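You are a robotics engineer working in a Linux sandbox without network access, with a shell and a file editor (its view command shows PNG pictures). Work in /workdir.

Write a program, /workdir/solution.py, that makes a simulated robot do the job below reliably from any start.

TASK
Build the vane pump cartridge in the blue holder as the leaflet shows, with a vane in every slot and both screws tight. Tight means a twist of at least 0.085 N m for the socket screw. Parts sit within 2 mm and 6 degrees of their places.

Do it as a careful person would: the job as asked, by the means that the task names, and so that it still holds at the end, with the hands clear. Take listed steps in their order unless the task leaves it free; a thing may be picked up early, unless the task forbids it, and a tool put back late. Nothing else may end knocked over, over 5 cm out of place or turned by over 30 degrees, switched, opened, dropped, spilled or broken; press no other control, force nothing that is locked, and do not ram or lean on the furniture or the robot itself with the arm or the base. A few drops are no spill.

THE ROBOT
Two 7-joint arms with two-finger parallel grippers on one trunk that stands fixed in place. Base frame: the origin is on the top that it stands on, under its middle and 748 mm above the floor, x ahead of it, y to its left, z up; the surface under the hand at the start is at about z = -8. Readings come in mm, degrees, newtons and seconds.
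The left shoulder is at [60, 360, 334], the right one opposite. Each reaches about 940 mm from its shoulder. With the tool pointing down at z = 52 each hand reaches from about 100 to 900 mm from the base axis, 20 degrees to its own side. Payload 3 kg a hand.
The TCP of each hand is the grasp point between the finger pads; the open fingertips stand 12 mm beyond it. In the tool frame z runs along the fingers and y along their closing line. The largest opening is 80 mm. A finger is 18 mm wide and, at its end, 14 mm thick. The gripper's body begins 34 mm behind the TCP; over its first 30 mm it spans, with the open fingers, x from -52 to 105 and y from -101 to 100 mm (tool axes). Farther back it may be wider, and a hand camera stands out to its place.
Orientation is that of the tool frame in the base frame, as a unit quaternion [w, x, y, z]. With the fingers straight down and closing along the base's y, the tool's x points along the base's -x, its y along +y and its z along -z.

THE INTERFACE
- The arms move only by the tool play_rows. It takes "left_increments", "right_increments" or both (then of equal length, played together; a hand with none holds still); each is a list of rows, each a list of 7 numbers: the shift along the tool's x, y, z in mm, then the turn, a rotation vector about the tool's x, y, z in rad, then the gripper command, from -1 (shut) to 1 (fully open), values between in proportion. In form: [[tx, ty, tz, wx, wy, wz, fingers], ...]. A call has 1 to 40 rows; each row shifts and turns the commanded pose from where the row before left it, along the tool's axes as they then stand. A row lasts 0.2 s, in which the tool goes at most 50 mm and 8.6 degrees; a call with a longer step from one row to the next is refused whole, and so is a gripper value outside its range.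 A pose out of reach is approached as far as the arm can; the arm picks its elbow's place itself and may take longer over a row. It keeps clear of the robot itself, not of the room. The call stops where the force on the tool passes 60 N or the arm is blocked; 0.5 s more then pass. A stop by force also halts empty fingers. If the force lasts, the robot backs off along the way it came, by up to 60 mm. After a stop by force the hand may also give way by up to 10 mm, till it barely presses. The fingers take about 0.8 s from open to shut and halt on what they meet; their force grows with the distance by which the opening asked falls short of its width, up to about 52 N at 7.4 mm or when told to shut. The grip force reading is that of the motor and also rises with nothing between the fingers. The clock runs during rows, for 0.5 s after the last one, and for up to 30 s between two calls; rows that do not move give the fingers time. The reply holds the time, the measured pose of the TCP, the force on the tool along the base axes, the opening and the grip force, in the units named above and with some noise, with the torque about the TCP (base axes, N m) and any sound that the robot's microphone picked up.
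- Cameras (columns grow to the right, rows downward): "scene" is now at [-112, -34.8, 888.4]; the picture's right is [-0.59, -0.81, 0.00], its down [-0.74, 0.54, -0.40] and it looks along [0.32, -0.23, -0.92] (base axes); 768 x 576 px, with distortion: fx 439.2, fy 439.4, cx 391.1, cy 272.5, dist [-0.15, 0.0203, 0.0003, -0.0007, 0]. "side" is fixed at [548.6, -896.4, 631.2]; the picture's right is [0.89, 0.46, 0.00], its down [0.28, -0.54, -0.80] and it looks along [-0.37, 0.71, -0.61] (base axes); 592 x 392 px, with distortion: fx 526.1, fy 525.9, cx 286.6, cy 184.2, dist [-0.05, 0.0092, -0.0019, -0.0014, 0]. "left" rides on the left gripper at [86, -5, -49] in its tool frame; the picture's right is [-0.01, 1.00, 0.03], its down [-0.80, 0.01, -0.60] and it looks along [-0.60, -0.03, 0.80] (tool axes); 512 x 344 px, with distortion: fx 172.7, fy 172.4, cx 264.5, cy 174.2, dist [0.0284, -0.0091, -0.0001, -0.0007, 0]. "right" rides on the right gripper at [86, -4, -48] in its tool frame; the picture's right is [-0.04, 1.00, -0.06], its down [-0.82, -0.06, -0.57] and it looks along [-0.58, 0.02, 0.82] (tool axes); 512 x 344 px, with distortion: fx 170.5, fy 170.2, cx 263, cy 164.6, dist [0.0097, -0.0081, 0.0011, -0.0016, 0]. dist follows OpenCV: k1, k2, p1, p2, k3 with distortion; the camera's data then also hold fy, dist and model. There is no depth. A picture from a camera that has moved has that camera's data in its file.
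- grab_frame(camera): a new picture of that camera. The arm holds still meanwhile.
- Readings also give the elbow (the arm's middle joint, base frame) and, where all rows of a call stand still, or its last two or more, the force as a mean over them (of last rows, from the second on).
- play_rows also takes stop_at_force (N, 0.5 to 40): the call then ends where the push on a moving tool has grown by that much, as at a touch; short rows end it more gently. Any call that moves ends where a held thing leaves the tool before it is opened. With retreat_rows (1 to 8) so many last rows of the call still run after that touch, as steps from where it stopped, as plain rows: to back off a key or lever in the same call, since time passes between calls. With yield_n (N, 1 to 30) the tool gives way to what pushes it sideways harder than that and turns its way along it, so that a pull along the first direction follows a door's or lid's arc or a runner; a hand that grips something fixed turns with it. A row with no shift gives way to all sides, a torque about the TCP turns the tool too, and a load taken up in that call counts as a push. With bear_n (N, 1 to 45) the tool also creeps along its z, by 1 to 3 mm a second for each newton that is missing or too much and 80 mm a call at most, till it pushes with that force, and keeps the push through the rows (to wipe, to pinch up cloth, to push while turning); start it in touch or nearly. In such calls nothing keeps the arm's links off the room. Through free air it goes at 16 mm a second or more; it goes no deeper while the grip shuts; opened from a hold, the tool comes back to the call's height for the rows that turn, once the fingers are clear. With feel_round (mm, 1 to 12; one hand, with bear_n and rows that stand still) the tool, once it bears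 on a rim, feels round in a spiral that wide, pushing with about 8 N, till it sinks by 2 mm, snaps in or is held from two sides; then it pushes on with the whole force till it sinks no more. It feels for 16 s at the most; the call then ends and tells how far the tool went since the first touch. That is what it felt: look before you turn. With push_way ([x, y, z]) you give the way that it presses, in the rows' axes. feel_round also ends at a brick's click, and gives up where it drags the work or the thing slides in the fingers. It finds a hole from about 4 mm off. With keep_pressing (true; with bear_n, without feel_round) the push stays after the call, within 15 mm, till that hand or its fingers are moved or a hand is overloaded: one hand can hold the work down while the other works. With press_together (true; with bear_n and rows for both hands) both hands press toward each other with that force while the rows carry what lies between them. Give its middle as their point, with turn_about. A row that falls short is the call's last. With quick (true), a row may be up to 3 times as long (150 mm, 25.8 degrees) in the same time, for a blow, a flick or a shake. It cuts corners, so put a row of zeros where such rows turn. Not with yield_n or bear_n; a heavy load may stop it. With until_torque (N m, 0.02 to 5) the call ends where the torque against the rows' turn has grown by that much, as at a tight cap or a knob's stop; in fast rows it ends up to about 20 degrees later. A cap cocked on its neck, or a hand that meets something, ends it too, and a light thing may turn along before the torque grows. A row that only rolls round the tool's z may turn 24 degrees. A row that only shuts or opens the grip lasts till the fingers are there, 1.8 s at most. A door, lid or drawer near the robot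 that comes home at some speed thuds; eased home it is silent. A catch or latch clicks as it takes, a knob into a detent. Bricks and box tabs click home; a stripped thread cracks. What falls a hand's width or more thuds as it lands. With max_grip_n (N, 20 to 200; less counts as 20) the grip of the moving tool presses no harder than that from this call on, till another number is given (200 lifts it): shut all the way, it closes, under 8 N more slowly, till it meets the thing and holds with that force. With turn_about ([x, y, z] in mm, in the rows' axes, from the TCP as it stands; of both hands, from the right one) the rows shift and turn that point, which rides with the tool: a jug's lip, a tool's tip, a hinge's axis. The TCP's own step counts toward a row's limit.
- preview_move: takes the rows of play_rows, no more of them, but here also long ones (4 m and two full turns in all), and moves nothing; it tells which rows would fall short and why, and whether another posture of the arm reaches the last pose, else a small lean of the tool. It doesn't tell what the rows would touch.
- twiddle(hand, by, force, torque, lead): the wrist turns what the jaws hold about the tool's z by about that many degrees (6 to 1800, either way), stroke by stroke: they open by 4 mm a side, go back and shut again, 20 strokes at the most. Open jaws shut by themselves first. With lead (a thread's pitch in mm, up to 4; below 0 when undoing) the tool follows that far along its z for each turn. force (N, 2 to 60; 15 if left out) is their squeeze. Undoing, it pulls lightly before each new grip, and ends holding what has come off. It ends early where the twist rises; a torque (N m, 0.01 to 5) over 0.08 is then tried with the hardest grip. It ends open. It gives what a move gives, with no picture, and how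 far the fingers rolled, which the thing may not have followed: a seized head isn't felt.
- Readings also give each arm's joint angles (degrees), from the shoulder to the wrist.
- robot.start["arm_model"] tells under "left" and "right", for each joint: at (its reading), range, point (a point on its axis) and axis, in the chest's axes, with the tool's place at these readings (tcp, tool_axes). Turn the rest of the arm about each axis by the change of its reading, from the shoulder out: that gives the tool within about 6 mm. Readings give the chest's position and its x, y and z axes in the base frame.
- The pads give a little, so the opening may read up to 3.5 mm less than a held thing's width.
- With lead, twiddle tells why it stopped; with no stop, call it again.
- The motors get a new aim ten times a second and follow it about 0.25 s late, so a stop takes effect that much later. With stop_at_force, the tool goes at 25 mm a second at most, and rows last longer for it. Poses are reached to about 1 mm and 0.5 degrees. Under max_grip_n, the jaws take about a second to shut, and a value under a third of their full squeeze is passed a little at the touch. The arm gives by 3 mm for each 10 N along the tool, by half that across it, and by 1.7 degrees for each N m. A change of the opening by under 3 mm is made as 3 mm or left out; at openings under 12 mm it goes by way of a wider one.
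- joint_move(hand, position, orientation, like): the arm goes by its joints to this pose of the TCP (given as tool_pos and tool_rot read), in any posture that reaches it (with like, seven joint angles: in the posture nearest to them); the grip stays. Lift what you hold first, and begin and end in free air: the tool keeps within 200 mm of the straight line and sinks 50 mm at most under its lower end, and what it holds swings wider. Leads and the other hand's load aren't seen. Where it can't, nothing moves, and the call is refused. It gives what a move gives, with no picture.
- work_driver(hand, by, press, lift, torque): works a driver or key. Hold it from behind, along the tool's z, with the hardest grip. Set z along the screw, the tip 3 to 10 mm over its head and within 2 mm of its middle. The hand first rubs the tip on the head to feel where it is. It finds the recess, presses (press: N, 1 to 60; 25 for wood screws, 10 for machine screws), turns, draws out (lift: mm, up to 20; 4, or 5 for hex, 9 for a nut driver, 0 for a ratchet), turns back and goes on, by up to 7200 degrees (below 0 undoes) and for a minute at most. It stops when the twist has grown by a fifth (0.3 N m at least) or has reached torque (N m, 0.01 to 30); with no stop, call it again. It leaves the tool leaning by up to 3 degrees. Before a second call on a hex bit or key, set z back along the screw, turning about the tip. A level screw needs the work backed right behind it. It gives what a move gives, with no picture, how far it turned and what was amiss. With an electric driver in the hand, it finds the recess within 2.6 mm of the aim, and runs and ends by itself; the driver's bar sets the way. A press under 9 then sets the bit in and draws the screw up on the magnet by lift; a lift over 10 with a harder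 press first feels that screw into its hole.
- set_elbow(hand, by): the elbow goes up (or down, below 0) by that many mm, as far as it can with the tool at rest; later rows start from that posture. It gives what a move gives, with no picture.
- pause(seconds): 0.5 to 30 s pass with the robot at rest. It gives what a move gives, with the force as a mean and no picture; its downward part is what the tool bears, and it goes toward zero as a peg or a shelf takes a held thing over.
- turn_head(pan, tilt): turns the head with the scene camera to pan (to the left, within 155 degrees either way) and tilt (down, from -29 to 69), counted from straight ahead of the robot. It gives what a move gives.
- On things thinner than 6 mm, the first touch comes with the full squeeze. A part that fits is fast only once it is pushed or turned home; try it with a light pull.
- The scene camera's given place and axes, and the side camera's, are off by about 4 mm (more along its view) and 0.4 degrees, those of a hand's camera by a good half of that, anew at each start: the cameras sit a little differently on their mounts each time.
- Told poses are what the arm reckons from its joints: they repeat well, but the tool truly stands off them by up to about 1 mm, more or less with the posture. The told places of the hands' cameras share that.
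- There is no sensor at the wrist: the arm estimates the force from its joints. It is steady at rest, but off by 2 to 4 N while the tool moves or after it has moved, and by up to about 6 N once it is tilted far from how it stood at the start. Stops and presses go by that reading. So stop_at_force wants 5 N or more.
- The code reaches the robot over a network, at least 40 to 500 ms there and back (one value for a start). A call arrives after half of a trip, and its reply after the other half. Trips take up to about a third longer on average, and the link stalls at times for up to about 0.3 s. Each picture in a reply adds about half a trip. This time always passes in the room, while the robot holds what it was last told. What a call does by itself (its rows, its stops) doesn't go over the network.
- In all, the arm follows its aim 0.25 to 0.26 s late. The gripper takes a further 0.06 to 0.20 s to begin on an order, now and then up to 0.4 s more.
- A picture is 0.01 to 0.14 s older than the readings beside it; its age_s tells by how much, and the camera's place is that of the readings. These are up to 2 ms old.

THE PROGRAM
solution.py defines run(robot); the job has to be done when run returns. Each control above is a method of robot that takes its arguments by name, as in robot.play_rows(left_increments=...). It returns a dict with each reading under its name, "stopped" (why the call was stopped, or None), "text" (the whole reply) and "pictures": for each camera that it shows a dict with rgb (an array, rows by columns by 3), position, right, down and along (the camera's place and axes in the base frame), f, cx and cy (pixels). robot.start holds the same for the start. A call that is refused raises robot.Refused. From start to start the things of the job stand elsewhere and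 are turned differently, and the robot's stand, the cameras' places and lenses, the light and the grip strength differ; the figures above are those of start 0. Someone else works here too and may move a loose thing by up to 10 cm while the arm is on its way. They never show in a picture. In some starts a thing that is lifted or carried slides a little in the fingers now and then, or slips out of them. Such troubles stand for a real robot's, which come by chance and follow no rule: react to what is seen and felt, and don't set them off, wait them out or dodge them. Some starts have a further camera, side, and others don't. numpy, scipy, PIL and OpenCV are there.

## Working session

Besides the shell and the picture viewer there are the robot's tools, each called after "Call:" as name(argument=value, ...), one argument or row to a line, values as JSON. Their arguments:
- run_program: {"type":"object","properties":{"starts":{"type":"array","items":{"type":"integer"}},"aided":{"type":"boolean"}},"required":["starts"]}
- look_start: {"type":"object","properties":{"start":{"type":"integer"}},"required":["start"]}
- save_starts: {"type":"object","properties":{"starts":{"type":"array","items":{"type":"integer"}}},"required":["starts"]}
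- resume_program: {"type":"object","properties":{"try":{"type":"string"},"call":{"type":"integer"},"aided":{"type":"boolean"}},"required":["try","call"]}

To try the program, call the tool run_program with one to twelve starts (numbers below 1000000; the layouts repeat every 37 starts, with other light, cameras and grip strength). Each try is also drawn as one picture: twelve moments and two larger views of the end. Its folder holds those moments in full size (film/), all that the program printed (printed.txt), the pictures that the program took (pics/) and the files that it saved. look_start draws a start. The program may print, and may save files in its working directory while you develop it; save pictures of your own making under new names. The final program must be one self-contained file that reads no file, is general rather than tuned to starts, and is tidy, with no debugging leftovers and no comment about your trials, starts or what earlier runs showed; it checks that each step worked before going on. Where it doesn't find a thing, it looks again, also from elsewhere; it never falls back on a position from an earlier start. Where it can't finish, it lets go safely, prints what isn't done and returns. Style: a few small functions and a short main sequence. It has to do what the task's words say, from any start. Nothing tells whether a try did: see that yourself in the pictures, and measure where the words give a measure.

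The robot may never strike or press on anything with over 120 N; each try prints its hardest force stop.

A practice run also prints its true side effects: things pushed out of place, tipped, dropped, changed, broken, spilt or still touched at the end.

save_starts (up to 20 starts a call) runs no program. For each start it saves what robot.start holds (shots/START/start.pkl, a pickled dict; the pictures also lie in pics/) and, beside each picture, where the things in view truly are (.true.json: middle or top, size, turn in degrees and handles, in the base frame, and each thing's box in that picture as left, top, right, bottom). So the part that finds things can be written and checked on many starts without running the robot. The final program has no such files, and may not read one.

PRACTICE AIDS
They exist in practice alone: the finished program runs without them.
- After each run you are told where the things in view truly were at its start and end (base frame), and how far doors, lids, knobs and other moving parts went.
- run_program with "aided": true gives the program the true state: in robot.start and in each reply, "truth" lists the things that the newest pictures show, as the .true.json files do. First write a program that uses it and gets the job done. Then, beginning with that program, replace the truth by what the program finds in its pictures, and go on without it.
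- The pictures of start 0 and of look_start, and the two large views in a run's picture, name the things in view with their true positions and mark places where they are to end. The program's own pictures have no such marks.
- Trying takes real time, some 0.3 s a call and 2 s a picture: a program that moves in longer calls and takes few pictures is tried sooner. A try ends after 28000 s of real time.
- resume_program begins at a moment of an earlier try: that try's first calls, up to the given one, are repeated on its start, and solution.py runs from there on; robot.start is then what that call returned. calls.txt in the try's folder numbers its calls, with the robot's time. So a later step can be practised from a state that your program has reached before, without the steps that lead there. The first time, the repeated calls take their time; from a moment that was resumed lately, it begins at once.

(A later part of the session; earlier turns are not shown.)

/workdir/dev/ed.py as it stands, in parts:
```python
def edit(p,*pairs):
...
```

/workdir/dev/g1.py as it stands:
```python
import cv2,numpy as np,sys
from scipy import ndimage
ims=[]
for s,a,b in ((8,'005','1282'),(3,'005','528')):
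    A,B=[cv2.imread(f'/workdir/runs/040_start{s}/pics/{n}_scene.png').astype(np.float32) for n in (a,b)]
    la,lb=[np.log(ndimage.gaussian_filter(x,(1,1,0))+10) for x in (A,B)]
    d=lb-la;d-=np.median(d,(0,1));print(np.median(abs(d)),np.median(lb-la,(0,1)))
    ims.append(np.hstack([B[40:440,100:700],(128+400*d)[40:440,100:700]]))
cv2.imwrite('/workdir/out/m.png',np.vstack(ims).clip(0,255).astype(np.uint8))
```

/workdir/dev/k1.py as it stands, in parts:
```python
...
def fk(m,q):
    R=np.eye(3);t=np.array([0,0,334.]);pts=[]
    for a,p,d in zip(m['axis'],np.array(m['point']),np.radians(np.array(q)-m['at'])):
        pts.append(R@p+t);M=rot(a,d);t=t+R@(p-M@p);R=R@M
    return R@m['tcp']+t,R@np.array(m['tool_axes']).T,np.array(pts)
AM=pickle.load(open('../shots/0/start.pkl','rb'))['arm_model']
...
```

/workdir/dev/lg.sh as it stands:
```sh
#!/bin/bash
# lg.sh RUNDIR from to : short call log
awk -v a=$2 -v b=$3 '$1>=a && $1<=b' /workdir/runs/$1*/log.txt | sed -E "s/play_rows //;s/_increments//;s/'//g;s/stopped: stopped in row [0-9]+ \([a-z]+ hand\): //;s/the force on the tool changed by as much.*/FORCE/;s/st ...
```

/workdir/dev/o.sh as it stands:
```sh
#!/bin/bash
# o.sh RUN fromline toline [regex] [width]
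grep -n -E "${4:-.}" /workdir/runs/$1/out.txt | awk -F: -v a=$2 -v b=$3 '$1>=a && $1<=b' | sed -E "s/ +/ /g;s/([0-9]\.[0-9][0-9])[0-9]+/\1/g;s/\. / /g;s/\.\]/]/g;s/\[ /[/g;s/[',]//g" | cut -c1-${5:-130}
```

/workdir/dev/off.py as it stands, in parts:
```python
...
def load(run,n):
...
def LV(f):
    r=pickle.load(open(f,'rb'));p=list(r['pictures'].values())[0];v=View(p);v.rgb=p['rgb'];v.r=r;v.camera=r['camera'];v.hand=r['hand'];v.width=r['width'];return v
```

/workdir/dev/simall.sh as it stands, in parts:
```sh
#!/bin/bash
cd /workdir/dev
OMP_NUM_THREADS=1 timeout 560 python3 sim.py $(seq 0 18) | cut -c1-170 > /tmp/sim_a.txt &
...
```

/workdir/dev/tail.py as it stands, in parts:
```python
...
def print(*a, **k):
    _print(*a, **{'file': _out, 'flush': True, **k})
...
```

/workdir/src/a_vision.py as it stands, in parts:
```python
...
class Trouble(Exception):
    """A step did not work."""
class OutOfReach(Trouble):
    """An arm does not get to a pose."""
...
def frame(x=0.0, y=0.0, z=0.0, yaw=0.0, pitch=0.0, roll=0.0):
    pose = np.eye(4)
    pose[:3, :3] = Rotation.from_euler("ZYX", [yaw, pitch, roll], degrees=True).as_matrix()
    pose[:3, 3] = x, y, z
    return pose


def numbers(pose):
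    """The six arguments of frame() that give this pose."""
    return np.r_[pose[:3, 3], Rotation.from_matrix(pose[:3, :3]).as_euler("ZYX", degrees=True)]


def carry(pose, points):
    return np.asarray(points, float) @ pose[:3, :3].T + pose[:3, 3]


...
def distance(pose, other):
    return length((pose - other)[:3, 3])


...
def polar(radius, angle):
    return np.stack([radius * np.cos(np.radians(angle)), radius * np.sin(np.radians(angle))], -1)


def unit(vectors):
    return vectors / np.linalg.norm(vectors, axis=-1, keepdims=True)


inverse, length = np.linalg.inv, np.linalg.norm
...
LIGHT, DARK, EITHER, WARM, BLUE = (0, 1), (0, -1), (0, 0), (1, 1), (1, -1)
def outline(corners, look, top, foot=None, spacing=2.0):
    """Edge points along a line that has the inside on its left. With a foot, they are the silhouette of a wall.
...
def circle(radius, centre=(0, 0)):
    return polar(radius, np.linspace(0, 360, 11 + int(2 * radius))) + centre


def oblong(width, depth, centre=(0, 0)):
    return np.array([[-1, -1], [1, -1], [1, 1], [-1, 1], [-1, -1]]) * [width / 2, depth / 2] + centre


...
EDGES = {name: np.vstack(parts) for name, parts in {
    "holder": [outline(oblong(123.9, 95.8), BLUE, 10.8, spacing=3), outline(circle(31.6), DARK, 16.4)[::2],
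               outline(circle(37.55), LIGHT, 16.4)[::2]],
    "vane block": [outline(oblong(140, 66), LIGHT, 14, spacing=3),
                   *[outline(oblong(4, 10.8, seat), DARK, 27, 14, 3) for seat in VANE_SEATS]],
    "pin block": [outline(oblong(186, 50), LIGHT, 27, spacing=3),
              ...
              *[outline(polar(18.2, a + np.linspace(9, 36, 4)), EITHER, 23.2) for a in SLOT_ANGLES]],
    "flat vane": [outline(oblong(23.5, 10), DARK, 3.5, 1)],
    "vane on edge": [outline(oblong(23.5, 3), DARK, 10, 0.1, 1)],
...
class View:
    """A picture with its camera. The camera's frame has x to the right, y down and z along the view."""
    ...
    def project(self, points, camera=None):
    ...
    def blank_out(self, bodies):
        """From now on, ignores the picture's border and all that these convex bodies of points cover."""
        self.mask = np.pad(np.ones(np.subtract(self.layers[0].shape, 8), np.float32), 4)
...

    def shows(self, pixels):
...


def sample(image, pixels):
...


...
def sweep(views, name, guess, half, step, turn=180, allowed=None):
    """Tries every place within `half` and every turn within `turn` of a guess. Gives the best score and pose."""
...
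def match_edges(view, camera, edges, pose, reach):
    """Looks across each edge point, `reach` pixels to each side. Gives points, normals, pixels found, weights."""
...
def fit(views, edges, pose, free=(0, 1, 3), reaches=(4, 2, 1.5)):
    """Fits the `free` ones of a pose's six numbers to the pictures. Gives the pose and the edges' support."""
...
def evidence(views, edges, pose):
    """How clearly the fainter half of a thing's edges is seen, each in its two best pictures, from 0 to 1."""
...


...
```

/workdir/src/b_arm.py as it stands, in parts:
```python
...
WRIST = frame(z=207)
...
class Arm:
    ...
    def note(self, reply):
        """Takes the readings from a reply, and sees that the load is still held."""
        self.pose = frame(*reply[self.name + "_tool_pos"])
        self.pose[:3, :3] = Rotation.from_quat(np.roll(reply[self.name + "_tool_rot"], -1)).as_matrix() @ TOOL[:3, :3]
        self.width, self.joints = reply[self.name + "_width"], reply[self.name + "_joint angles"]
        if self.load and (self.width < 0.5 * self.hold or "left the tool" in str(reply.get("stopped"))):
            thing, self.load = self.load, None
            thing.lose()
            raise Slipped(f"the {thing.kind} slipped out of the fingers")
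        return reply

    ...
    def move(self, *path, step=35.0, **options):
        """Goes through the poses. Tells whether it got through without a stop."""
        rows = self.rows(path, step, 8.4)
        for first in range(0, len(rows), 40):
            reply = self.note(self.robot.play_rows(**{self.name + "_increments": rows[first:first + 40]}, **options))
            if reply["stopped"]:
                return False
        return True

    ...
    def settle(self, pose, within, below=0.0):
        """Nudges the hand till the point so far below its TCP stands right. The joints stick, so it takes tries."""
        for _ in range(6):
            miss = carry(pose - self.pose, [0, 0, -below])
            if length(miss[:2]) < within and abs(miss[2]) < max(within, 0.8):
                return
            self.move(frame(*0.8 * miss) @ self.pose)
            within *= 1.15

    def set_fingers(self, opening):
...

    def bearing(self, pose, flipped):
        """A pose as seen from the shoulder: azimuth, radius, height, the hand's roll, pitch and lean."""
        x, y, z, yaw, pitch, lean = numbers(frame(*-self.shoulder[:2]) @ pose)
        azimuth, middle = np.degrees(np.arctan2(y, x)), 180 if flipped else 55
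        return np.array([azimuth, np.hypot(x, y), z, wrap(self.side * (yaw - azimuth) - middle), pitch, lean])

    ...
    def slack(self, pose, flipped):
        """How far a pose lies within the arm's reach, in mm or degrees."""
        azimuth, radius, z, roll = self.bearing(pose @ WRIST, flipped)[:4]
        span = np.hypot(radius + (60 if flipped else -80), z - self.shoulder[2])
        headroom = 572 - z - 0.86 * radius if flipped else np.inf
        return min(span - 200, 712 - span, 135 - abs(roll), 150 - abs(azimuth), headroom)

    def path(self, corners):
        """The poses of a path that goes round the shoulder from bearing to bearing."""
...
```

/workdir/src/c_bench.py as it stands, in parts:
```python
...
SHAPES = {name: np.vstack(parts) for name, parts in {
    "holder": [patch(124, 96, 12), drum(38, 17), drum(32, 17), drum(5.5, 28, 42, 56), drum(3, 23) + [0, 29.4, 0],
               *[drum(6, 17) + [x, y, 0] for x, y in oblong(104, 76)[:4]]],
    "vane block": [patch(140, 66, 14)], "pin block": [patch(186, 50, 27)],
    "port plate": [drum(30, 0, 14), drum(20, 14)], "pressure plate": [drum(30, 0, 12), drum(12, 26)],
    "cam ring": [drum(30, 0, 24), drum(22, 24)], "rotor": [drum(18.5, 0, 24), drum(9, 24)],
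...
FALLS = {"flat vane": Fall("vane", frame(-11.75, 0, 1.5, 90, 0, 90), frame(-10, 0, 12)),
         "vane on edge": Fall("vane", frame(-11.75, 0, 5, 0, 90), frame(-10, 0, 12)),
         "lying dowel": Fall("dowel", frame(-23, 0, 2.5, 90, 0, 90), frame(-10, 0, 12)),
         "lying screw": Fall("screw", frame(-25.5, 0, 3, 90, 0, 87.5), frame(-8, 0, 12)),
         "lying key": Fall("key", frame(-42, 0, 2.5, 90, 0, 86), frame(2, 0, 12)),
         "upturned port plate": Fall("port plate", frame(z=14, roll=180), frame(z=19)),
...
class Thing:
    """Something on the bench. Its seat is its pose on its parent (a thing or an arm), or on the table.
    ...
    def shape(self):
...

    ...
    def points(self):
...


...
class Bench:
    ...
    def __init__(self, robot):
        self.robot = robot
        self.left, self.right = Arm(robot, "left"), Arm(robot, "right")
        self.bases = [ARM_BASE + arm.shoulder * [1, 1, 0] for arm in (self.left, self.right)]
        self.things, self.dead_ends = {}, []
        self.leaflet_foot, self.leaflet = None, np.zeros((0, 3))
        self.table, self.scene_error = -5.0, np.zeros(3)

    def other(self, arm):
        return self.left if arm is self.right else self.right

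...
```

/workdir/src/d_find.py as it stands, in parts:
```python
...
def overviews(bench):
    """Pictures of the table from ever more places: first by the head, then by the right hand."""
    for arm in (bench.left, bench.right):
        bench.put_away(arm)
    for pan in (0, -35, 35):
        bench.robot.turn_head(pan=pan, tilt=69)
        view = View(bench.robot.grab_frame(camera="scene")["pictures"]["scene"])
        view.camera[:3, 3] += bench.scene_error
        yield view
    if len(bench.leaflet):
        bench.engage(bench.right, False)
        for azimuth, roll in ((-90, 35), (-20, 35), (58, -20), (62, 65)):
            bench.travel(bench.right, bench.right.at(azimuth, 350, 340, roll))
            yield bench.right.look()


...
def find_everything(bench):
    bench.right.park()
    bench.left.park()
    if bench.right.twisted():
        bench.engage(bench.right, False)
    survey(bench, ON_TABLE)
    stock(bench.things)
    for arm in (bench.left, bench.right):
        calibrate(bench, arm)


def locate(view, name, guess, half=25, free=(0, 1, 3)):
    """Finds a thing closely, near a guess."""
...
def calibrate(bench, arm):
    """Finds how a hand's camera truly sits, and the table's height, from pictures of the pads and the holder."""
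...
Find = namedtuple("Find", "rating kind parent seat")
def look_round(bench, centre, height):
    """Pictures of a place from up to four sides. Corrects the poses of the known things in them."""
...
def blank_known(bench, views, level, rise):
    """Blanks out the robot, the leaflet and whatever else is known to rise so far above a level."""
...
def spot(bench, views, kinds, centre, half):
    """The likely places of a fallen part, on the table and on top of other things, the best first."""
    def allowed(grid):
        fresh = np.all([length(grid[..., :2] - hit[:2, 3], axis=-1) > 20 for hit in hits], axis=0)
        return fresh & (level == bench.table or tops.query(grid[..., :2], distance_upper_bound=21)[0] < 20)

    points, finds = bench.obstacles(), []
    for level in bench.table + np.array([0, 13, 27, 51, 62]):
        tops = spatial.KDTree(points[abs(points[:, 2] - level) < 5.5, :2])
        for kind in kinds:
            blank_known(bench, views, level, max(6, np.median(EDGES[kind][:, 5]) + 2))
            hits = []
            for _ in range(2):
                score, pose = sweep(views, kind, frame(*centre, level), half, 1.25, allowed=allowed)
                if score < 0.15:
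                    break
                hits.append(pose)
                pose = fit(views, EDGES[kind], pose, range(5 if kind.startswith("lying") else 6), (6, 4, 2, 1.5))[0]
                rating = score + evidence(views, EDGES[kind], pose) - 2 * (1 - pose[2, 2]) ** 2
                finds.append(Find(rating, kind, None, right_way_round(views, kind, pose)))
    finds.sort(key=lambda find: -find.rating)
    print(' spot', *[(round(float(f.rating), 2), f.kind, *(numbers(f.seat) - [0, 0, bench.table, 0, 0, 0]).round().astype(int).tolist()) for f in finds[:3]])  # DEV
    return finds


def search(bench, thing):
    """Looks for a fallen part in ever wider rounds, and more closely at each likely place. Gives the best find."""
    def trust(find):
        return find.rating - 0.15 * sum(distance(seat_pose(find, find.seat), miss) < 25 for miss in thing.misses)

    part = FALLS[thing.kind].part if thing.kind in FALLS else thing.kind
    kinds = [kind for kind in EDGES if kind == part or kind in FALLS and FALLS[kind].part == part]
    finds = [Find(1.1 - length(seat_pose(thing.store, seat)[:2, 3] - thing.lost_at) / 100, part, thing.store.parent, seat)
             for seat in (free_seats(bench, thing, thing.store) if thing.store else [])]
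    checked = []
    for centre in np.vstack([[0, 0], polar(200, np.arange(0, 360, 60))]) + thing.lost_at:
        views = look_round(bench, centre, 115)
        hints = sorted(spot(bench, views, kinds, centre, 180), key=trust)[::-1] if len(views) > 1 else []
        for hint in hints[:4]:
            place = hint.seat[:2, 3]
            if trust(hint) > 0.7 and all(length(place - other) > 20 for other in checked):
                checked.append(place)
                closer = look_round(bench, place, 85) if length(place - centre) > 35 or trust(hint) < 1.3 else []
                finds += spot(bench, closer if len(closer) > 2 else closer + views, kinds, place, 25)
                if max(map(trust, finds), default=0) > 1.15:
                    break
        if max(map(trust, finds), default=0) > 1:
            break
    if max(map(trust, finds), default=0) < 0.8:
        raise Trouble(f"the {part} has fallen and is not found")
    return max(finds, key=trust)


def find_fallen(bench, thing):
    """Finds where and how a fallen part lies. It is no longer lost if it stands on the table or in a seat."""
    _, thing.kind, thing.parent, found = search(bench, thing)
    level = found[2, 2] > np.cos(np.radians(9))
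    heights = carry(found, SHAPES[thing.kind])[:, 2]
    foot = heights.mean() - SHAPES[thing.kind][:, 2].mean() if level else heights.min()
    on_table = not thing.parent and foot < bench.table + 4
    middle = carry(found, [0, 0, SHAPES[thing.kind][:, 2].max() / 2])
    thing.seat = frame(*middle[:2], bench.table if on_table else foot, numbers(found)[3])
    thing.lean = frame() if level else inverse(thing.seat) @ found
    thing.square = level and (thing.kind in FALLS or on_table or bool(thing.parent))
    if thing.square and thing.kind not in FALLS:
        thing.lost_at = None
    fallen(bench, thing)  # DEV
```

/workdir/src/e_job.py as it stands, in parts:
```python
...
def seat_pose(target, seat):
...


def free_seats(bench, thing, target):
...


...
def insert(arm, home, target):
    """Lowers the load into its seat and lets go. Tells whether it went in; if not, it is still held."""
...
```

View /workdir/out/m.png

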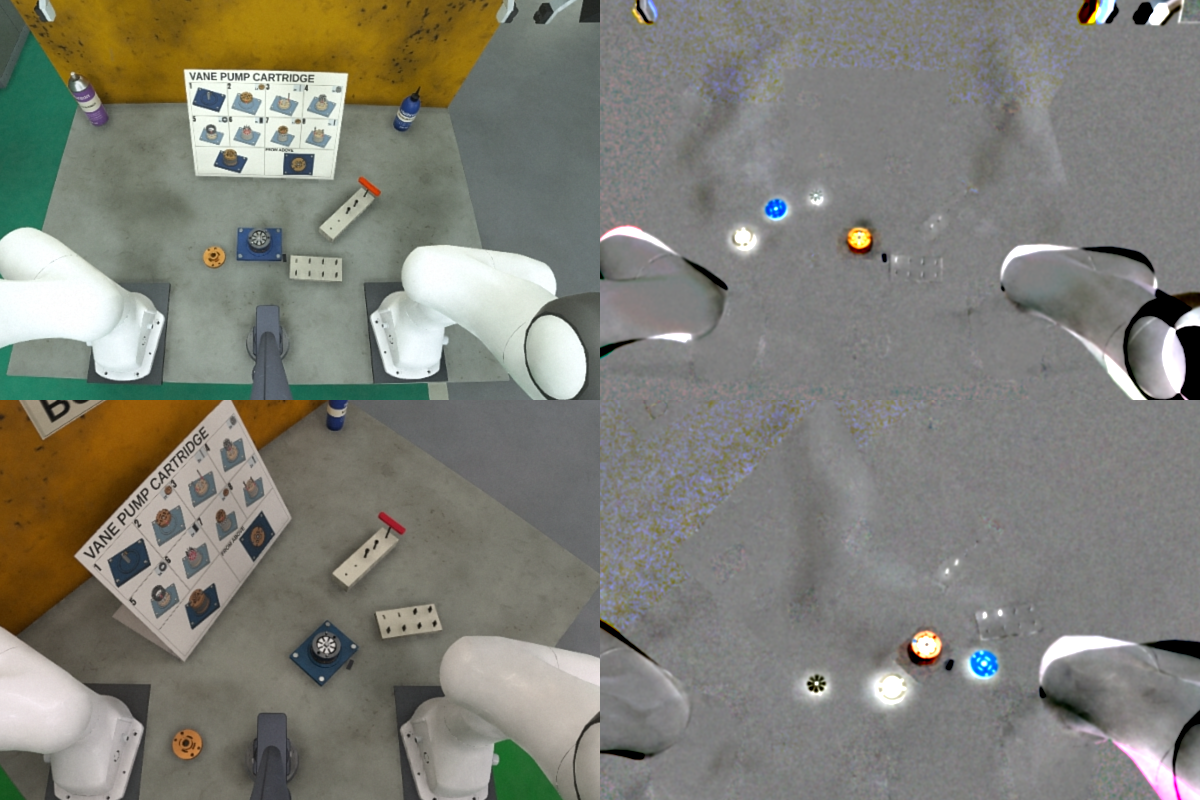

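```bash
cd /workdir; dev/o.sh 040_start12 50 100 'trouble|plan cam|held|EXC' 110 | tail -12; grep -n "preview" runs/040_start12/log.txt | tail -3 | cut -c1-300; dev/lg.sh 040_start12 1 2000 j 170 | grep -v preview | tail -7; ls runs/040_start12/*.pkl | grep '/s0' | tail -3; ls runs/040_start12/film | tail -3
```

```text
64: held 59.4 [-0.3 0.1 -0.2 -0.2]
65:trouble: the left hand finds no way to [314 3 40]
66:trouble: the left hand finds no way to [222 -6 40]
67:trouble: the left hand finds no way to [322 -6 40]
68:trouble: the left hand finds no way to [226 -3 40]
69:trouble: the left hand finds no way to [222 -31 40]
70:trouble: the left hand finds no way to [339 -22 40]
71:trouble: the left hand finds no way to [217 -6 40]
72:trouble: the left hand finds no way to [226 -28 40]
73:trouble: the left hand finds no way to [217 -31 40]
74:trouble: the left hand finds no way to [326 -3 40]
76:EXC persist:1366 < put:1599 < _run:1612 < run:1549 Trouble(OutOfReach(the left hand finds no way to [326 -3
234:234 None preview_move {'left_increments': 22}     {'left hand would fall short': "row 9, 10, 11, 12, 13, 14, 15, 16, 17, 18, 19, 20 (row 9: the arm would meet the robot's body; short by 11.0 mm and 2.0 degrees; another posture of the arm reaches the last pose)"} left hand would fall short: row 9
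236:236 None preview_move {'left_increments': 30}     {'left hand would fall short': "row 5, 6, 8, 9, 10, 11, 12, 13, 14, 15, 16, 17, 18, 19, 20, 21, 22, 23, 24, 25, 26, 27, 28, 30 (row 5: the arm would meet the robot's body; short by 8.0 mm and 4.0 degrees; another posture of the arm reaches the la
237:237 None preview_move {'left_increments': 31}     {'left hand would fall short': "row 12, 13, 14, 15, 16, 17, 18, 19, 20, 21, 22, 23, 24, 25, 28, 29, 31 (row 12: the arm would meet the robot's body; short by 9.0 mm and 1.0 degrees; another posture of the arm reaches the last pose)"} left hand wo
228 323.1 {left: 3} [-103.1, -107.7, 38.3] [-0.7, -0.1, -2.0] 71.6 [84.7, 54.2, 32.6, 92.2, -27.5, 94.2, 10.1] {} 
229 323.9 set_elbow {hand: left, by: 200} [-103.1, -107.8, 38.4] [-0.6, -0.1, -2.0] 71.6 [84.7, 54.2, 32.6, 92.2, -27.5, 94.2, 10.1] {left hand out of reach, approached a
230 325.1 {left: 3} [-98.3, -97.5, 29.7] [-1.2, -0.7, -1.9] 71.6 [84.1, 53.7, 32.5, 95.0, -28.1, 92.1, 10.3] {} 
231 326.8 {left: 6, saf: 10} [-89.1, -83.1, 15.4] [-1.4, 0.0, -0.9] 71.6 [82.8, 53.4, 32.2, 98.5, -28.4, 89.4, 10.6] {} 
232 328.4 {left: 3} [-89.0, -83.1, 15.4] [-0.5, 0.0, 0.6] 59.4 [82.8, 53.4, 32.2, 98.5, -28.4, 89.4, 10.6] {} 
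233 329.7 {left: 4} [-103.6, -106.7, 43.0] [-0.7, 0.5, -4.8] 59.4 [84.7, 53.7, 32.8, 92.4, -27.1, 94.6, 9.6] {} 
235 332.0 {left: 4} [-116.9, -130.5, 65.4] [-0.4, 0.2, -3.9] 59.4 [86.9, 55.1, 32.8, 85.1, -26.5, 99.7, 8.5] {} 
runs/040_start12/s0234.pkl
runs/040_start12/s0235.pkl
runs/040_start12/s0237.pkl
09_231s.png
10_290s.png
11_338s.png
```

```bash
cd /workdir && dev/lg.sh 040_start12 170 228 j 150 | grep -v "would fall" | grep -vE "\{left: [123]\}|: 1\}" | tail -22; dev/o.sh 040_start12 50 64 'plan|locate' 100; python3 -c "
import cv2,numpy as np
a=cv2.imread('runs/040_start12/film/11_338s.png');b=cv2.imread('runs/040_start12/pics/005_scene.png');print(a.shape)
a=cv2.resize(a,(int(a.shape[1]*430/a.shape[0]),430));cv2.imwrite('out/m.png',np.hstack([a,b[100:530,120:640]]))"
```

```text
198 277.2 {right: 6} [329.2, -327.9, 619.8] [-0.8, 0.3, 0.5] 0.0 [4.2, -42.6, 1.3, 113.4, 0.7, 108.9, 5.6] {} 
199 280.0 {left: 11} [250.1, 90.5, 398.0] [1.3, 0.6, -0.8] 14.3 [37.5, -43.4, 13.9, 146.7, 9.5, 76.1, 45.6] {} 
200 None preview_move {left: 29} ok
201 286.5 {left: 29} [198.4, -265.9, 51.8] [1.3, -0.3, -0.1] 48.4 [53.4, 43.4, 25.3, 104.2, -27.8, 38.8, -56.9] {} 
202 287.5 set_elbow {hand: left, by: 200} [198.9, -265.9, 52.2] [0.6, 0.2, -0.1] 48.4 [61.0, 41.2, 17.1, 104.8, -18.7, 36.8, -62.4] {left hand out of 
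203 None grab_frame {camera: left} {taken: } 
204 None preview_move {left: 4} ok
207 291.7 {left: 6, saf: 10} [200.3, -267.3, 14.8] [1.1, 0.5, -0.4] 48.4 [62.0, 46.0, 15.7, 102.8, -20.2, 34.0, -61.1] {} 
209 294.6 {left: 4} [200.5, -267.1, 55.2] [1.3, 1.3, -2.0] 35.6 [60.5, 41.1, 17.6, 104.6, -19.0, 37.1, -61.8] {} 
210 None preview_move {left: 17} ok
211 298.6 {left: 17} [266.8, -168.8, 88.5] [0.2, -0.3, -1.8] 35.6 [48.4, 27.5, 19.4, 122.8, -16.2, 32.3, -79.4] {} 
212 None grab_frame {camera: left} {taken: } 
213 None preview_move {left: 5} ok
214 300.1 {left: 4} [308.8, -150.2, 89.8] [0.1, -0.7, -2.2] 35.6 [44.4, 27.2, 18.9, 122.9, -16.4, 32.2, -84.2] {} 
215 301.6 {left: 5, saf: 8} [308.5, -152.2, 73.2] [0.5, 0.5, -2.0] 35.6 [45.2, 29.5, 18.0, 122.2, -17.7, 30.6, -83.3] {} 
217 305.2 {left: 9, saf: 8} [308.9, -152.2, 41.6] [0.4, 0.2, -0.3] 35.6 [46.0, 33.8, 16.6, 121.2, -19.6, 27.3, -82.2] {stopped: "stopped in row 9 (lef
222 None grab_frame {camera: left} {taken: } 
223 None preview_move {left: 16} ok
224 320.1 {left: 16} [-111.8, -118.9, 40.6] [-0.7, -0.1, -1.4] 71.6 [64.1, 83.5, 70.6, 84.2, -59.0, 116.8, 27.3] {the left forearm leant on something,
225 321.8 set_elbow {hand: left, by: 200} [-112.0, -118.5, 40.3] [-1.8, -1.6, -1.4] 71.6 [86.1, 56.0, 32.4, 88.0, -27.0, 96.4, 9.3] {left hand out of 
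226 None grab_frame {camera: left} {taken: } 
227 None preview_move {left: 4} ok
50:plan rotor 5.2 (left False [0.0 0.0 -120.0 0.0])
51:#203 locate rotor 0.87 0.92 moved [0.2 -0.3 0 -0.1]
58:plan cam ring inf False
59:plan cam ring 5.9 (left False [4.0 -6.0 -60.0 50.0])
60:plan cam ring 5.9 (left False [4.0 -6.0 -60.0 50.0])
61:plan cam ring 6.0 (left False [2.0 -7.0 -75.0 50.0])
62:plan cam ring 6.0 (left False [2.0 -7.0 -75.0 50.0])
63:#226 locate cam ring 0.67 0.79 moved [1.6 2.2 0 0 ]
(400, 640, 3)
```

View /workdir/out/m.png

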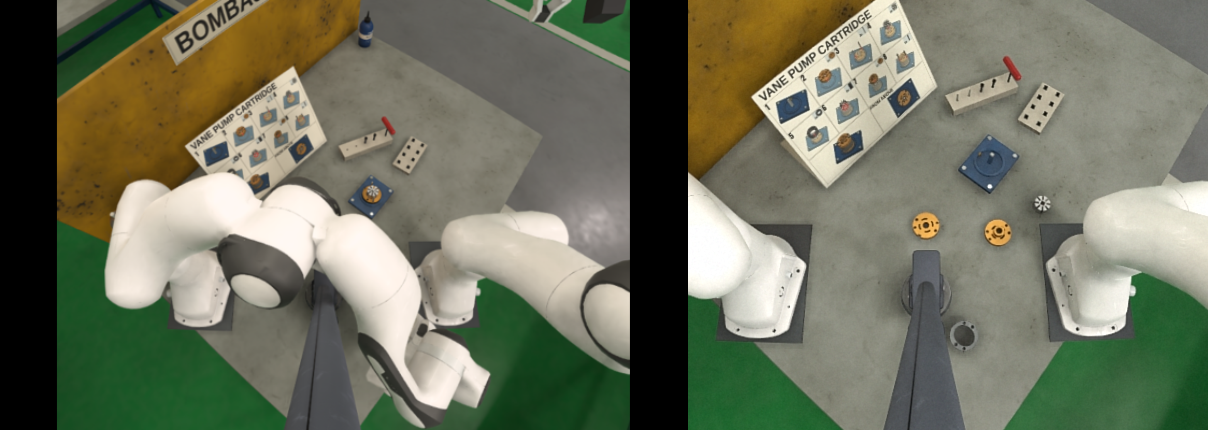

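```bash
cd /workdir && grep -l "leant" runs/*/log.txt | while read f; do echo "$f: $(grep -c leant $f) $(grep -m1 leant $f | sed -E 's/play_rows//' | cut -c1-330)"; done; cat runs/03[2-9]*/log.txt runs/040*/log.txt | grep -oE "[{,] ?'[a-z][^':]*':" | sed -E "s/[{,] ?//;s/[0-9]+/N/g" | sort | uniq -c | sort -rn | awk '$1<400' | cut -c1-150
```

```text
runs/016_start9/log.txt: 13 44 80.0  {'left_increments': 24} [337.8, -108.1, 41.3] [1.0, -0.8, 0.1] 75.9 [-7.6, 67.5, 67.8, 120.0, -79.7, 61.3, -209.3] {'stopped': 'stopped in row 21 (left hand): the arm was blocked; the commanded pose is now the measured one', 'left hand out of reach, approached as far as the arm can': 'row 21 (row 21: joint 7 at its end 
runs/040_start12/log.txt: 1 224 320.1  {'left_increments': 16} [-111.8, -118.9, 40.6] [-0.7, -0.1, -1.4] 71.6 [64.1, 83.5, 70.6, 84.2, -59.0, 116.8, 27.3] {'the left forearm leant on something, up to 25 N': ''} 
    364 'stopped':
    209 'right hand out of reach, approached as far as the arm can':
    136 'stopped in row N (left hand)':
    136 'right hand would fall short':
    127 'tilt':
    127 'pan':
    117 'stopped in row N (right hand)':
    111 'bear_n':
     44 'turned':
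     44 'torque':
     44 'press':
     44 'lift':
     42 'position':
     42 'orientation':
     42 'like':
     21 'heard':
      9 'feel_round':
      5 'the left tool went since the first touch':
      4 'the right tool went since the first touch':
      2 'stopped (right hand)':
      1 'the left forearm leant on something, up to N N':
```

```bash
cd /workdir && cp -r src src_ctx5 && cat dev/ed.py && cat > /tmp/e1.py <<'E'
import sys; sys.path.insert(0,'/workdir/dev')
from ed import edit
edit('/workdir/src/a_vision.py',
('''    "flat vane": [outline(''','''    "vane": [outline(oblong(10, 3), DARK, 23.5, 0.1, 0.7)],
    "flat vane": [outline('''))
edit('/workdir/src/b_arm.py',
('''        self.width, self.joints = reply[self.name + "_width"], reply[self.name + "_joint angles"]
''','''        self.width, self.force, self.joints = (reply[self.name + key] for key in ("_width", "_force", "_joint angles"))
'''),
('''            if length(miss[:2]) < within and abs(miss[2]) < max(within, 0.8):
                return
            self.move(frame(*0.8 * miss) @ self.pose)
            within *= 1.15
''','''            if length(miss[:2]) < within and abs(miss[2]) < max(within, 0.8) or length(self.force) > 14:
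                return
            self.move(frame(*0.8 * miss) @ self.pose)
            within *= 1.15
        if length(miss) > within + 3:
            raise OutOfReach(f"the {self.name} hand falls short of {pose[:3, 3].round()}")
'''),
('''        return min(span - 200, 712 - span, 135 - abs(roll), 150 - abs(azimuth), headroom)
''','''        off_mast = length(polar(min(radius, 360), self.side * azimuth) - [-120, 360]) - 80
        return min(span - 200, 712 - span, 135 - abs(roll), 150 - abs(azimuth), headroom, off_mast)
'''))
edit('/workdir/src/c_bench.py',
('''        self.table, self.scene_error = -5.0, np.zeros(3)
''','''        self.table, self.scene_error = -5.0, np.zeros(3)
        self.first_view, self.first_poses = None, {}
'''))
edit('/workdir/src/d_find.py',
('''        view.camera[:3, 3] += bench.scene_error
''','''        view.camera[:3, 3] += bench.scene_error
        bench.first_view = bench.first_view or view
'''),
('''        calibrate(bench, arm)

''','''        calibrate(bench, arm)
    bench.first_poses = {name: (thing.kind, thing.pose) for name, thing in bench.things.items()}

'''),
('''            blank_known(bench, views, level, max(6, np.median(EDGES[kind][:, 5]) + 2))
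''','''            blank_known(bench, views, level, 6 if "vane" in kind else np.median(EDGES[kind][:, 5]) + 2)
'''),
(('def search(bench, thing):','def find_fallen('),'''def news(bench):
    """Compares the table with how it looked at first. Gives a function that tells how new it looks at points."""
    view, bodies = next(overviews(bench)), []
    for name, (kind, pose) in bench.first_poses.items():
        thing = bench.things[name]
        if thing.lost_at or distance(pose, thing.pose) > 10:
            bodies += [carry(pose, SHAPES[kind]), thing.points][:1 if thing.lost_at else 2]
    view.blank_out(bodies)
    change = ndimage.gaussian_filter(np.log((view.layers[0] + 0.15) / (bench.first_view.layers[0] + 0.15)), 1)
    specks = abs(change - ndimage.median_filter(change, 17)) * ndimage.minimum_filter(view.mask, 3)
    return lambda points: sample(ndimage.maximum_filter(specks, 3), view.project(points))


def leads(bench, thing, kinds, newness):
    """Where a fallen part may lie: where the table looks new, then what a hand's camera sees in a wider round."""
    grid = np.moveaxis(np.mgrid[-500:500:2, -500:500:2, :1], 0, -1)[:, :, 0] + [*thing.lost_at, bench.table + 4]
    scores = ndimage.gaussian_filter(newness(grid), 1) / (1 + length(grid[..., :2] - thing.lost_at, axis=-1) / 150)
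    peaks = (scores == ndimage.maximum_filter(scores, 25)) & (newness(grid) > 0.12)
    print(' leads', *[(*place[:2].astype(int).tolist(), round(float(newness(place[None])[0]), 2)) for place in grid[peaks][np.argsort(-scores[peaks])[:5]]])  # DEV
    yield from grid[peaks][np.argsort(-scores[peaks])[:4], :2]
    for centre in np.vstack([[0, 0], polar(200, np.arange(0, 360, 60))]) + thing.lost_at:
        hints = spot(bench, look_round(bench, centre, 115), kinds, centre, 180)
        yield from (hint.seat[:2, 3] for hint in hints[:3] if hint.rating > 0.7)


def search(bench, thing):
    """Looks closely at one likely place of a fallen part after the other. Gives the best find."""
    def trust(find):
        pose = seat_pose(find, find.seat)
        new = np.percentile(newness(carry(pose, SHAPES[find.kind])), 70)
        return find.rating + min(0.8, 2 * new) - 0.25 * sum(distance(pose, miss) < 25 for miss in thing.misses)

    part = FALLS[thing.kind].part if thing.kind in FALLS else thing.kind
    kinds = [kind for kind in EDGES if kind == part or kind in FALLS and FALLS[kind].part == part]
    finds = [Find(1.2 - length(seat_pose(thing.store, seat)[:2, 3] - thing.lost_at) / 80, part, thing.store.parent, seat)
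             for seat in (free_seats(bench, thing, thing.store) if thing.store else [])]
    newness, checked = news(bench), []
    for place in leads(bench, thing, kinds, newness):
        if all(length(place - other) > 20 for other in checked):
            checked.append(place)
            finds += spot(bench, look_round(bench, place, 85), kinds, place, 15 + abs(EDGES[kinds[-1]][:, 0]).max())
            if max(map(trust, finds), default=0) > max(1.05, 1.35 - 0.05 * len(checked)):
                break
    if max(map(trust, finds), default=0) < 0.8:
        raise Trouble(f"the {part} has fallen and is not found")
    print(' trust', round(max(map(trust, finds)), 2))  # DEV
    return max(finds, key=trust)


'''),
('''    for level in bench.table + np.array([0, 13, 27, 51, 62]):
''','''    for level in bench.table + np.array([0, 13, 27, 51, 62] if len(views) > 1 else []):
'''))
E
python3 /tmp/e1.py; grep -n "def find_fallen" src/d_find.py; cat > dev/g2.py <<'E'
from off import *
from PIL import Image
def SV(run,n):
    j=json.load(open(f'/workdir/runs/{run}/pics/{n}_scene.json'));j['rgb']=np.array(Image.open(f'/workdir/runs/{run}/pics/{n}_scene.png').convert('RGB'));return j
def states(run): return sorted(int(f[-8:-4]) for f in glob.glob(f'/workdir/runs/{run}/s[0-9]*.pkl'))
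if __name__=='__main__':
  print({k:v for k,v in SV('040_start8','005').items() if k!='rgb'})
E
cd dev; python3 g2.py
```

```text
def edit(p,*pairs):
    p='/workdir/'+p;s=open(p).read()
    for a,b in pairs:
        if isinstance(a,tuple):
            i=s.index(a[0]);j=s.index(a[1],i) if a[1] else len(s);s=s[:i]+b+s[j:]
        else:
            assert a in s,a
            s=s.replace(a,b)
    open(p,'w').write(s)
233:def find_fallen(bench, thing):
{'position': [-103.7, -0.0, 886.0], 'right': [-0.0011, -1.0, 0.0], 'down': [-0.932, 0.001, -0.3624], 'along': [0.3624, -0.0004, -0.932], 'f': 347.1, 'cx': 368.5, 'cy': 293.9, 'fy': 346.7, 'dist': [-0.1048, 0.0348, -0.0016, 0.0003, 0], 'model': 'radial', 'age_s': 0.034}Traceback (most recent call last):
  File "/tmp/e1.py", line 3, in <module>
    edit('/workdir/src/a_vision.py',
    ~~~~^^^^^^^^^^^^^^^^^^^^^^^^^^^^
    ('''    "flat vane": [outline(''','''    "vane": [outline(oblong(10, 3), DARK, 23.5, 0.1, 0.7)],
    ^^^^^^^^^^^^^^^^^^^^^^^^^^^^^^^^^^^^^^^^^^^^^^^^^^^^^^^^^^^^^^^^^^^^^^^^^^^^^^^^^^^^^^^^^^^^^^^^
        "flat vane": [outline('''))
        ^^^^^^^^^^^^^^^^^^^^^^^^^^^
  File "/workdir/dev/ed.py", line 2, in edit
    p='/workdir/'+p;s=open(p).read()
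                      ~~~~^^^
FileNotFoundError: [Errno 2] No such file or directory: '/workdir//workdir/src/a_vision.py'
```

```bash
cd /workdir && sed -i "s#edit('/workdir/#edit('#" /tmp/e1.py && python3 /tmp/e1.py && diff -rq src src_ctx5; cat > dev/g2.py <<'E'
from off import *
import off
from PIL import Image
def SV(run,n):
    j=json.load(open(f'/workdir/runs/{run}/pics/{n}_scene.json'));j['rgb']=np.array(Image.open(f'/workdir/runs/{run}/pics/{n}_scene.png').convert('RGB'));return View(j)
def states(run): return sorted(int(f[-8:-4]) for f in glob.glob(f'/workdir/runs/{run}/s[0-9]*.pkl'))
def prep(run,call,pic,first='005'):
    S=states(run);b0=load(run,S[0]);b=load(run,max(s for s in S if s<=call))
    b.first_poses={k:(t.kind,t.pose) for k,t in b0.things.items()};b.first_view=SV(run,first)
    def ov(bench):
        v=SV(run,pic);v.camera[:3,3]+=b.scene_error;yield v
    off.overviews=ov
    return b
if __name__=='__main__':
  for run,call,pic,at in (('040_start8',1211,'1282',(240,-60)),('040_start3',476,'528',(230,-150)),('040_start33',284,'325',(300,-100))):
    b=prep(run,call,pic);t=Thing('vane',frame());t.lost_at=at;t0=time.time()
    next(leads(b,t,[],news(b)),None);print(time.time()-t0)
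  kinds=['vane','flat vane','vane on edge']
  for run,call,ns,at in (('040_start8',400,(295,298,301,304),(232,-47)),('040_start17',1000,(808,811,814,817),(235,-113)),('040_start17',1000,(782,785,788,791),(235,-113)),('040_start17',500,(472,475,478,482),(169,-169))):
    b=load(run,max(s for s in states(run) if s<=call));V=[LV(f'/workdir/runs/{run}/v{n:04d}.pkl') for n in ns];t0=time.time()
    spot(b,V,kinds,np.array(at),27)
E
cd dev; python3 g2.py
```

```text
Files src/a_vision.py and src_ctx5/a_vision.py differ
Files src/b_arm.py and src_ctx5/b_arm.py differ
Files src/c_bench.py and src_ctx5/c_bench.py differ
Files src/d_find.py and src_ctx5/d_find.py differ
 leads (236, -48, 0.52) (232, -398, 0.54) (252, -448, 0.56) (154, 396, 0.62) (140, -364, 0.38)
1.276120901107788
 leads (200, -166, 0.56) (134, -364, 0.67) (26, -648, 0.8) (-102, -626, 0.75) (-140, -646, 0.78)
1.2704544067382812
 leads (242, -328, 0.98) (270, -350, 0.94) (302, -372, 0.88) (248, -276, 0.57) (146, -354, 0.73)
1.2998218536376953
 spot (0.75, 'flat vane', 238, -75, 10, 86, 0, 34) (0.74, 'flat vane', 235, -45, 14, -10, 41, -29) (0.73, 'vane on edge', 238, -77, 9, 86, 0, 2)
 spot (1.22, 'vane', 229, -110, 13, 106, -1, 0) (0.83, 'flat vane', 225, -116, 15, 67, 6, 26) (0.75, 'vane on edge', 238, -98, 30, 35, 16, 13)
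 spot (0.91, 'vane on edge', 260, -95, 9, 41, -3, 16) (0.81, 'flat vane', 232, -109, 16, 42, 0, -5) (0.8, 'vane', 217, -102, 53, -67, -9, 8)
 spot (1.37, 'flat vane', 169, -169, 0, -71, -1, 1) (0.92, 'flat vane', 141, -174, 12, -20, 1, -27) (0.89, 'vane', 161, -198, 29, 70, 8, -5)
```

```bash
cd /workdir/dev && cat > g3.py <<'E'
from g2 import *
def show(V,at,z,poses=()):
    ims=[]
    for v in V:
        g=np.stack(np.meshgrid(np.arange(-30,30,.25),np.arange(-30,30,.25),[z],indexing='ij'),-1)[:,:,0]+[*at,0];p=v.project(g)
        im=np.stack([sample(v.rgb[...,c].astype(float),p) for c in (2,1,0)],-1);m=v.shows(p);im[m^ndimage.binary_erosion(m)]=(0,255,255)
        for kind,P in poses:
            pts,_,_,w=match_edges(v,v.camera,EDGES[kind],P,1);q=carry(P,pts);e=v.camera[:3,3];q=e+(q-e)*((z-e[2])/(q[:,2]-e[2]))[:,None]
            for a in ((q[:,:2]-at+30)*4).astype(int): cv2.circle(im,(int(a[1]),int(a[0])),1,(0,0,255),-1)
        ims.append(im)
    return np.hstack(ims)
if __name__=='__main__':
    run,call,ns,at=('040_start8',400,(295,298,301,304),(232,-47))
    b=load(run,max(s for s in states(run) if s<=call));V=[LV(f'/workdir/runs/{run}/v{n:04d}.pkl') for n in ns]
    blank_known(b,V,b.table,6)
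    s,P=sweep(V,'flat vane',frame(*at,b.table),12,1.25);print(s,numbers(P))
    for free in ((0,1,3),range(6)):
        Q,su=fit(V,EDGES['flat vane'],P,free,(4,2,1.5));print(numbers(Q),su,evidence(V,EDGES['flat vane'],Q))
    cv2.imwrite('/workdir/out/m.png',show(V,np.array(at),b.table+3,[('flat vane',Q)]))
E
python3 g3.py
```

```text
0.4469641 [232.  -48.2  -9.3   5.1   0.    0. ]
[231.9 -47.7  -9.3   3.2   0.    0. ] 0.503019576670257 0.2917886159471107
[231.6 -47.9 -11.4   3.1   3.   -0.1] 0.5000290245959441 0.2702937847253233[ WARN:0@0.687] global loadsave.cpp:1063 imwrite_ Unsupported depth image for selected encoder is fallbacked to CV_8U.
```

View /workdir/out/m.png

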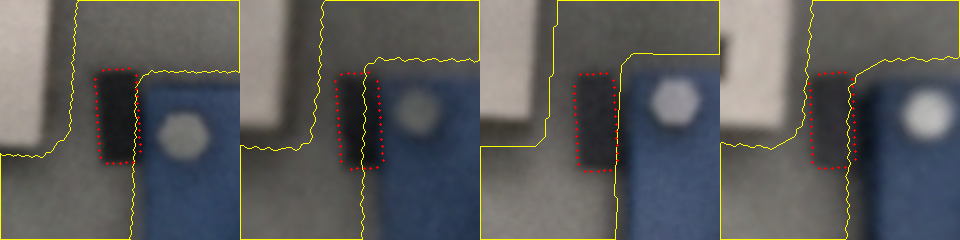

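```bash
cd /workdir && cat > /tmp/e2.py <<'E'
import sys; sys.path.insert(0,'/workdir/dev')
from ed import edit
edit('src/d_find.py',
(' - 2 * (1 - pose[2, 2]) ** 2',' - 1.2 * (1 - pose[2, 2])'),
('''        bench.first_view = bench.first_view or view
''','''        view.links = bench.left.links() + bench.right.links()
        bench.first_view = bench.first_view or view
'''),
('''    view, bodies = next(overviews(bench)), []
''','''    view = next(overviews(bench))
    bodies = view.links + bench.first_view.links
'''))
edit('src/b_arm.py',
('''        self.width, self.force, self.joints = (reply[self.name + key] for key in ("_width", "_force", "_joint angles"))
''','''        self.width, self.force, self.joints, self.elbow = (
            reply[f"{self.name}_{key}"] for key in ("width", "force", "joint angles", "elbow"))
'''),
('''    def bearing(self''','''    def links(self):
        """Points round the upper arm and round the forearm."""
        ball = 115 * unit([corner for corner in product((-1, 0, 1), repeat=3) if any(corner)])
        return [np.vstack([ball + self.elbow, ball + end]) for end in (self.shoulder, (self.pose @ WRIST)[:3, 3])]

    def bearing(self'''))
E
python3 /tmp/e2.py; cd dev; cat > g4.py <<'E'
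from g2 import *
import k1,re
def links(b,run,call):
    out=[]
    L=[l for l in open(f'/workdir/runs/{run}/log.txt') if int(l.split()[0])<=call]
    for a in (b.left,b.right):
        l=[l for l in L if f"'{a.name}_increments" in l and 'preview' not in l][-1];q=eval(re.findall(r'\[[^]]*\]',l)[2])
        a.elbow=k1.fk(k1.AM[a.name],q)[2][3];a.pose=frame(*eval(re.findall(r'\[[^]]*\]',l)[0]));out+=a.links()
    return out
ims=[]
for run,call,pic,at in (('040_start8',1211,'1282',(240,-60)),('040_start3',476,'528',(230,-150)),('040_start33',284,'325',(300,-100))):
    b=prep(run,call,pic);t=Thing('vane',frame());t.lost_at=at
    v=next(off.overviews(b));v.links=links(b,run,call);b.first_view.links=links(b,run,3);off.overviews=lambda b:iter([v])
    f=news(b);next(leads(b,t,[],f),None)
    sp=f.__closure__[0].cell_contents;im=np.repeat(v.layers[0][...,None]*70,3,2);im[...,2]+=600*sp;im[...,0]+=60*(1-v.mask);ims.append(im[100:500,130:660])
cv2.imwrite('/workdir/out/m.png',np.hstack(ims[1:]).clip(0,255).astype(np.uint8))
E
python3 g4.py
```

```text
 leads (236, -48, 0.52) (232, -398, 0.54) (148, 384, 0.53) (140, -364, 0.38)
 leads (200, -166, 0.56) (134, -364, 0.67) (184, -370, 0.27) (210, -84, 0.16) (246, -76, 0.14)
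 leads (176, -162, 0.27) (282, -34, 0.19) (324, -128, 0.16) (502, -56, 0.25) (462, -194, 0.23)
```

View /workdir/out/m.png

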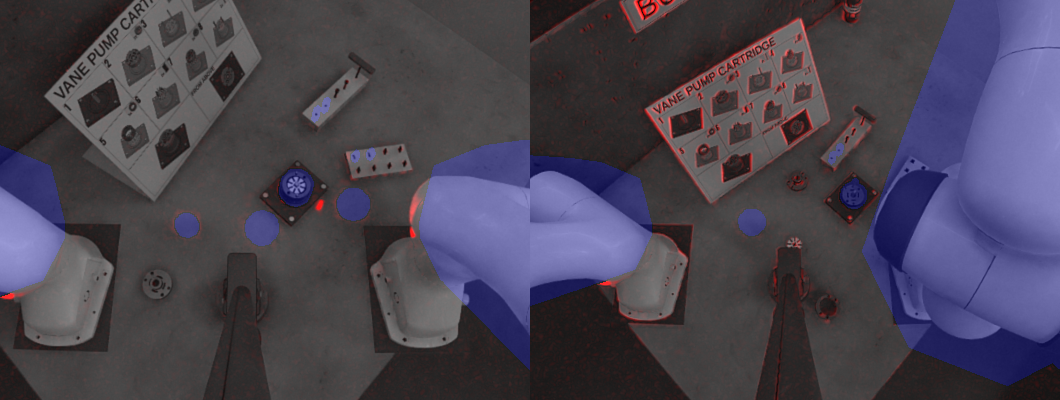

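```bash
cd /workdir/dev && cat > /tmp/t.py <<'E'
from g2 import *
a,b=SV('040_start33','005'),SV('040_start33','325')
c=np.c_[oblong(400,600,(300,0))[:4],[0]*4];print((a.project(c)-b.project(c)).round(2).tolist())
print(cv2.phaseCorrelate(a.layers[0],b.layers[0]))
print(cv2.phaseCorrelate(a.layers[0][100:450,230:540].copy(),b.layers[0][100:450,230:540].copy()))
E
PYTHONPATH=. python3 /tmp/t.py
```

```text
Traceback (most recent call last):
  File "/tmp/t.py", line 1, in <module>
    from g2 import *
  File "/workdir/dev/g2.py", line 1, in <module>
    from off import *
  File "/workdir/dev/off.py", line 3, in <module>
    exec(''.join(open(f).read() for f in sorted(glob.glob('/workdir/src/[a-z]_*.py'))))
    ~~~~^^^^^^^^^^^^^^^^^^^^^^^^^^^^^^^^^^^^^^^^^^^^^^^^^^^^^^^^^^^^^^^^^^^^^^^^^^^^^^^
  File "<string>", line 10, in <module>
ModuleNotFoundError: No module named 'cv2'
```

```bash
cd /workdir/dev && cp /tmp/t.py g5.py && python3 g5.py
```

```text
[[-0.33, -0.49], [-0.66, -0.42], [-0.69, 0.11], [-0.33, 0.19]]
((0.8444099857296123, -0.02987841918718459), 0.5373767222519275)
((0.6699729704455422, 0.028005000713278605), 0.7980603733327654)
```

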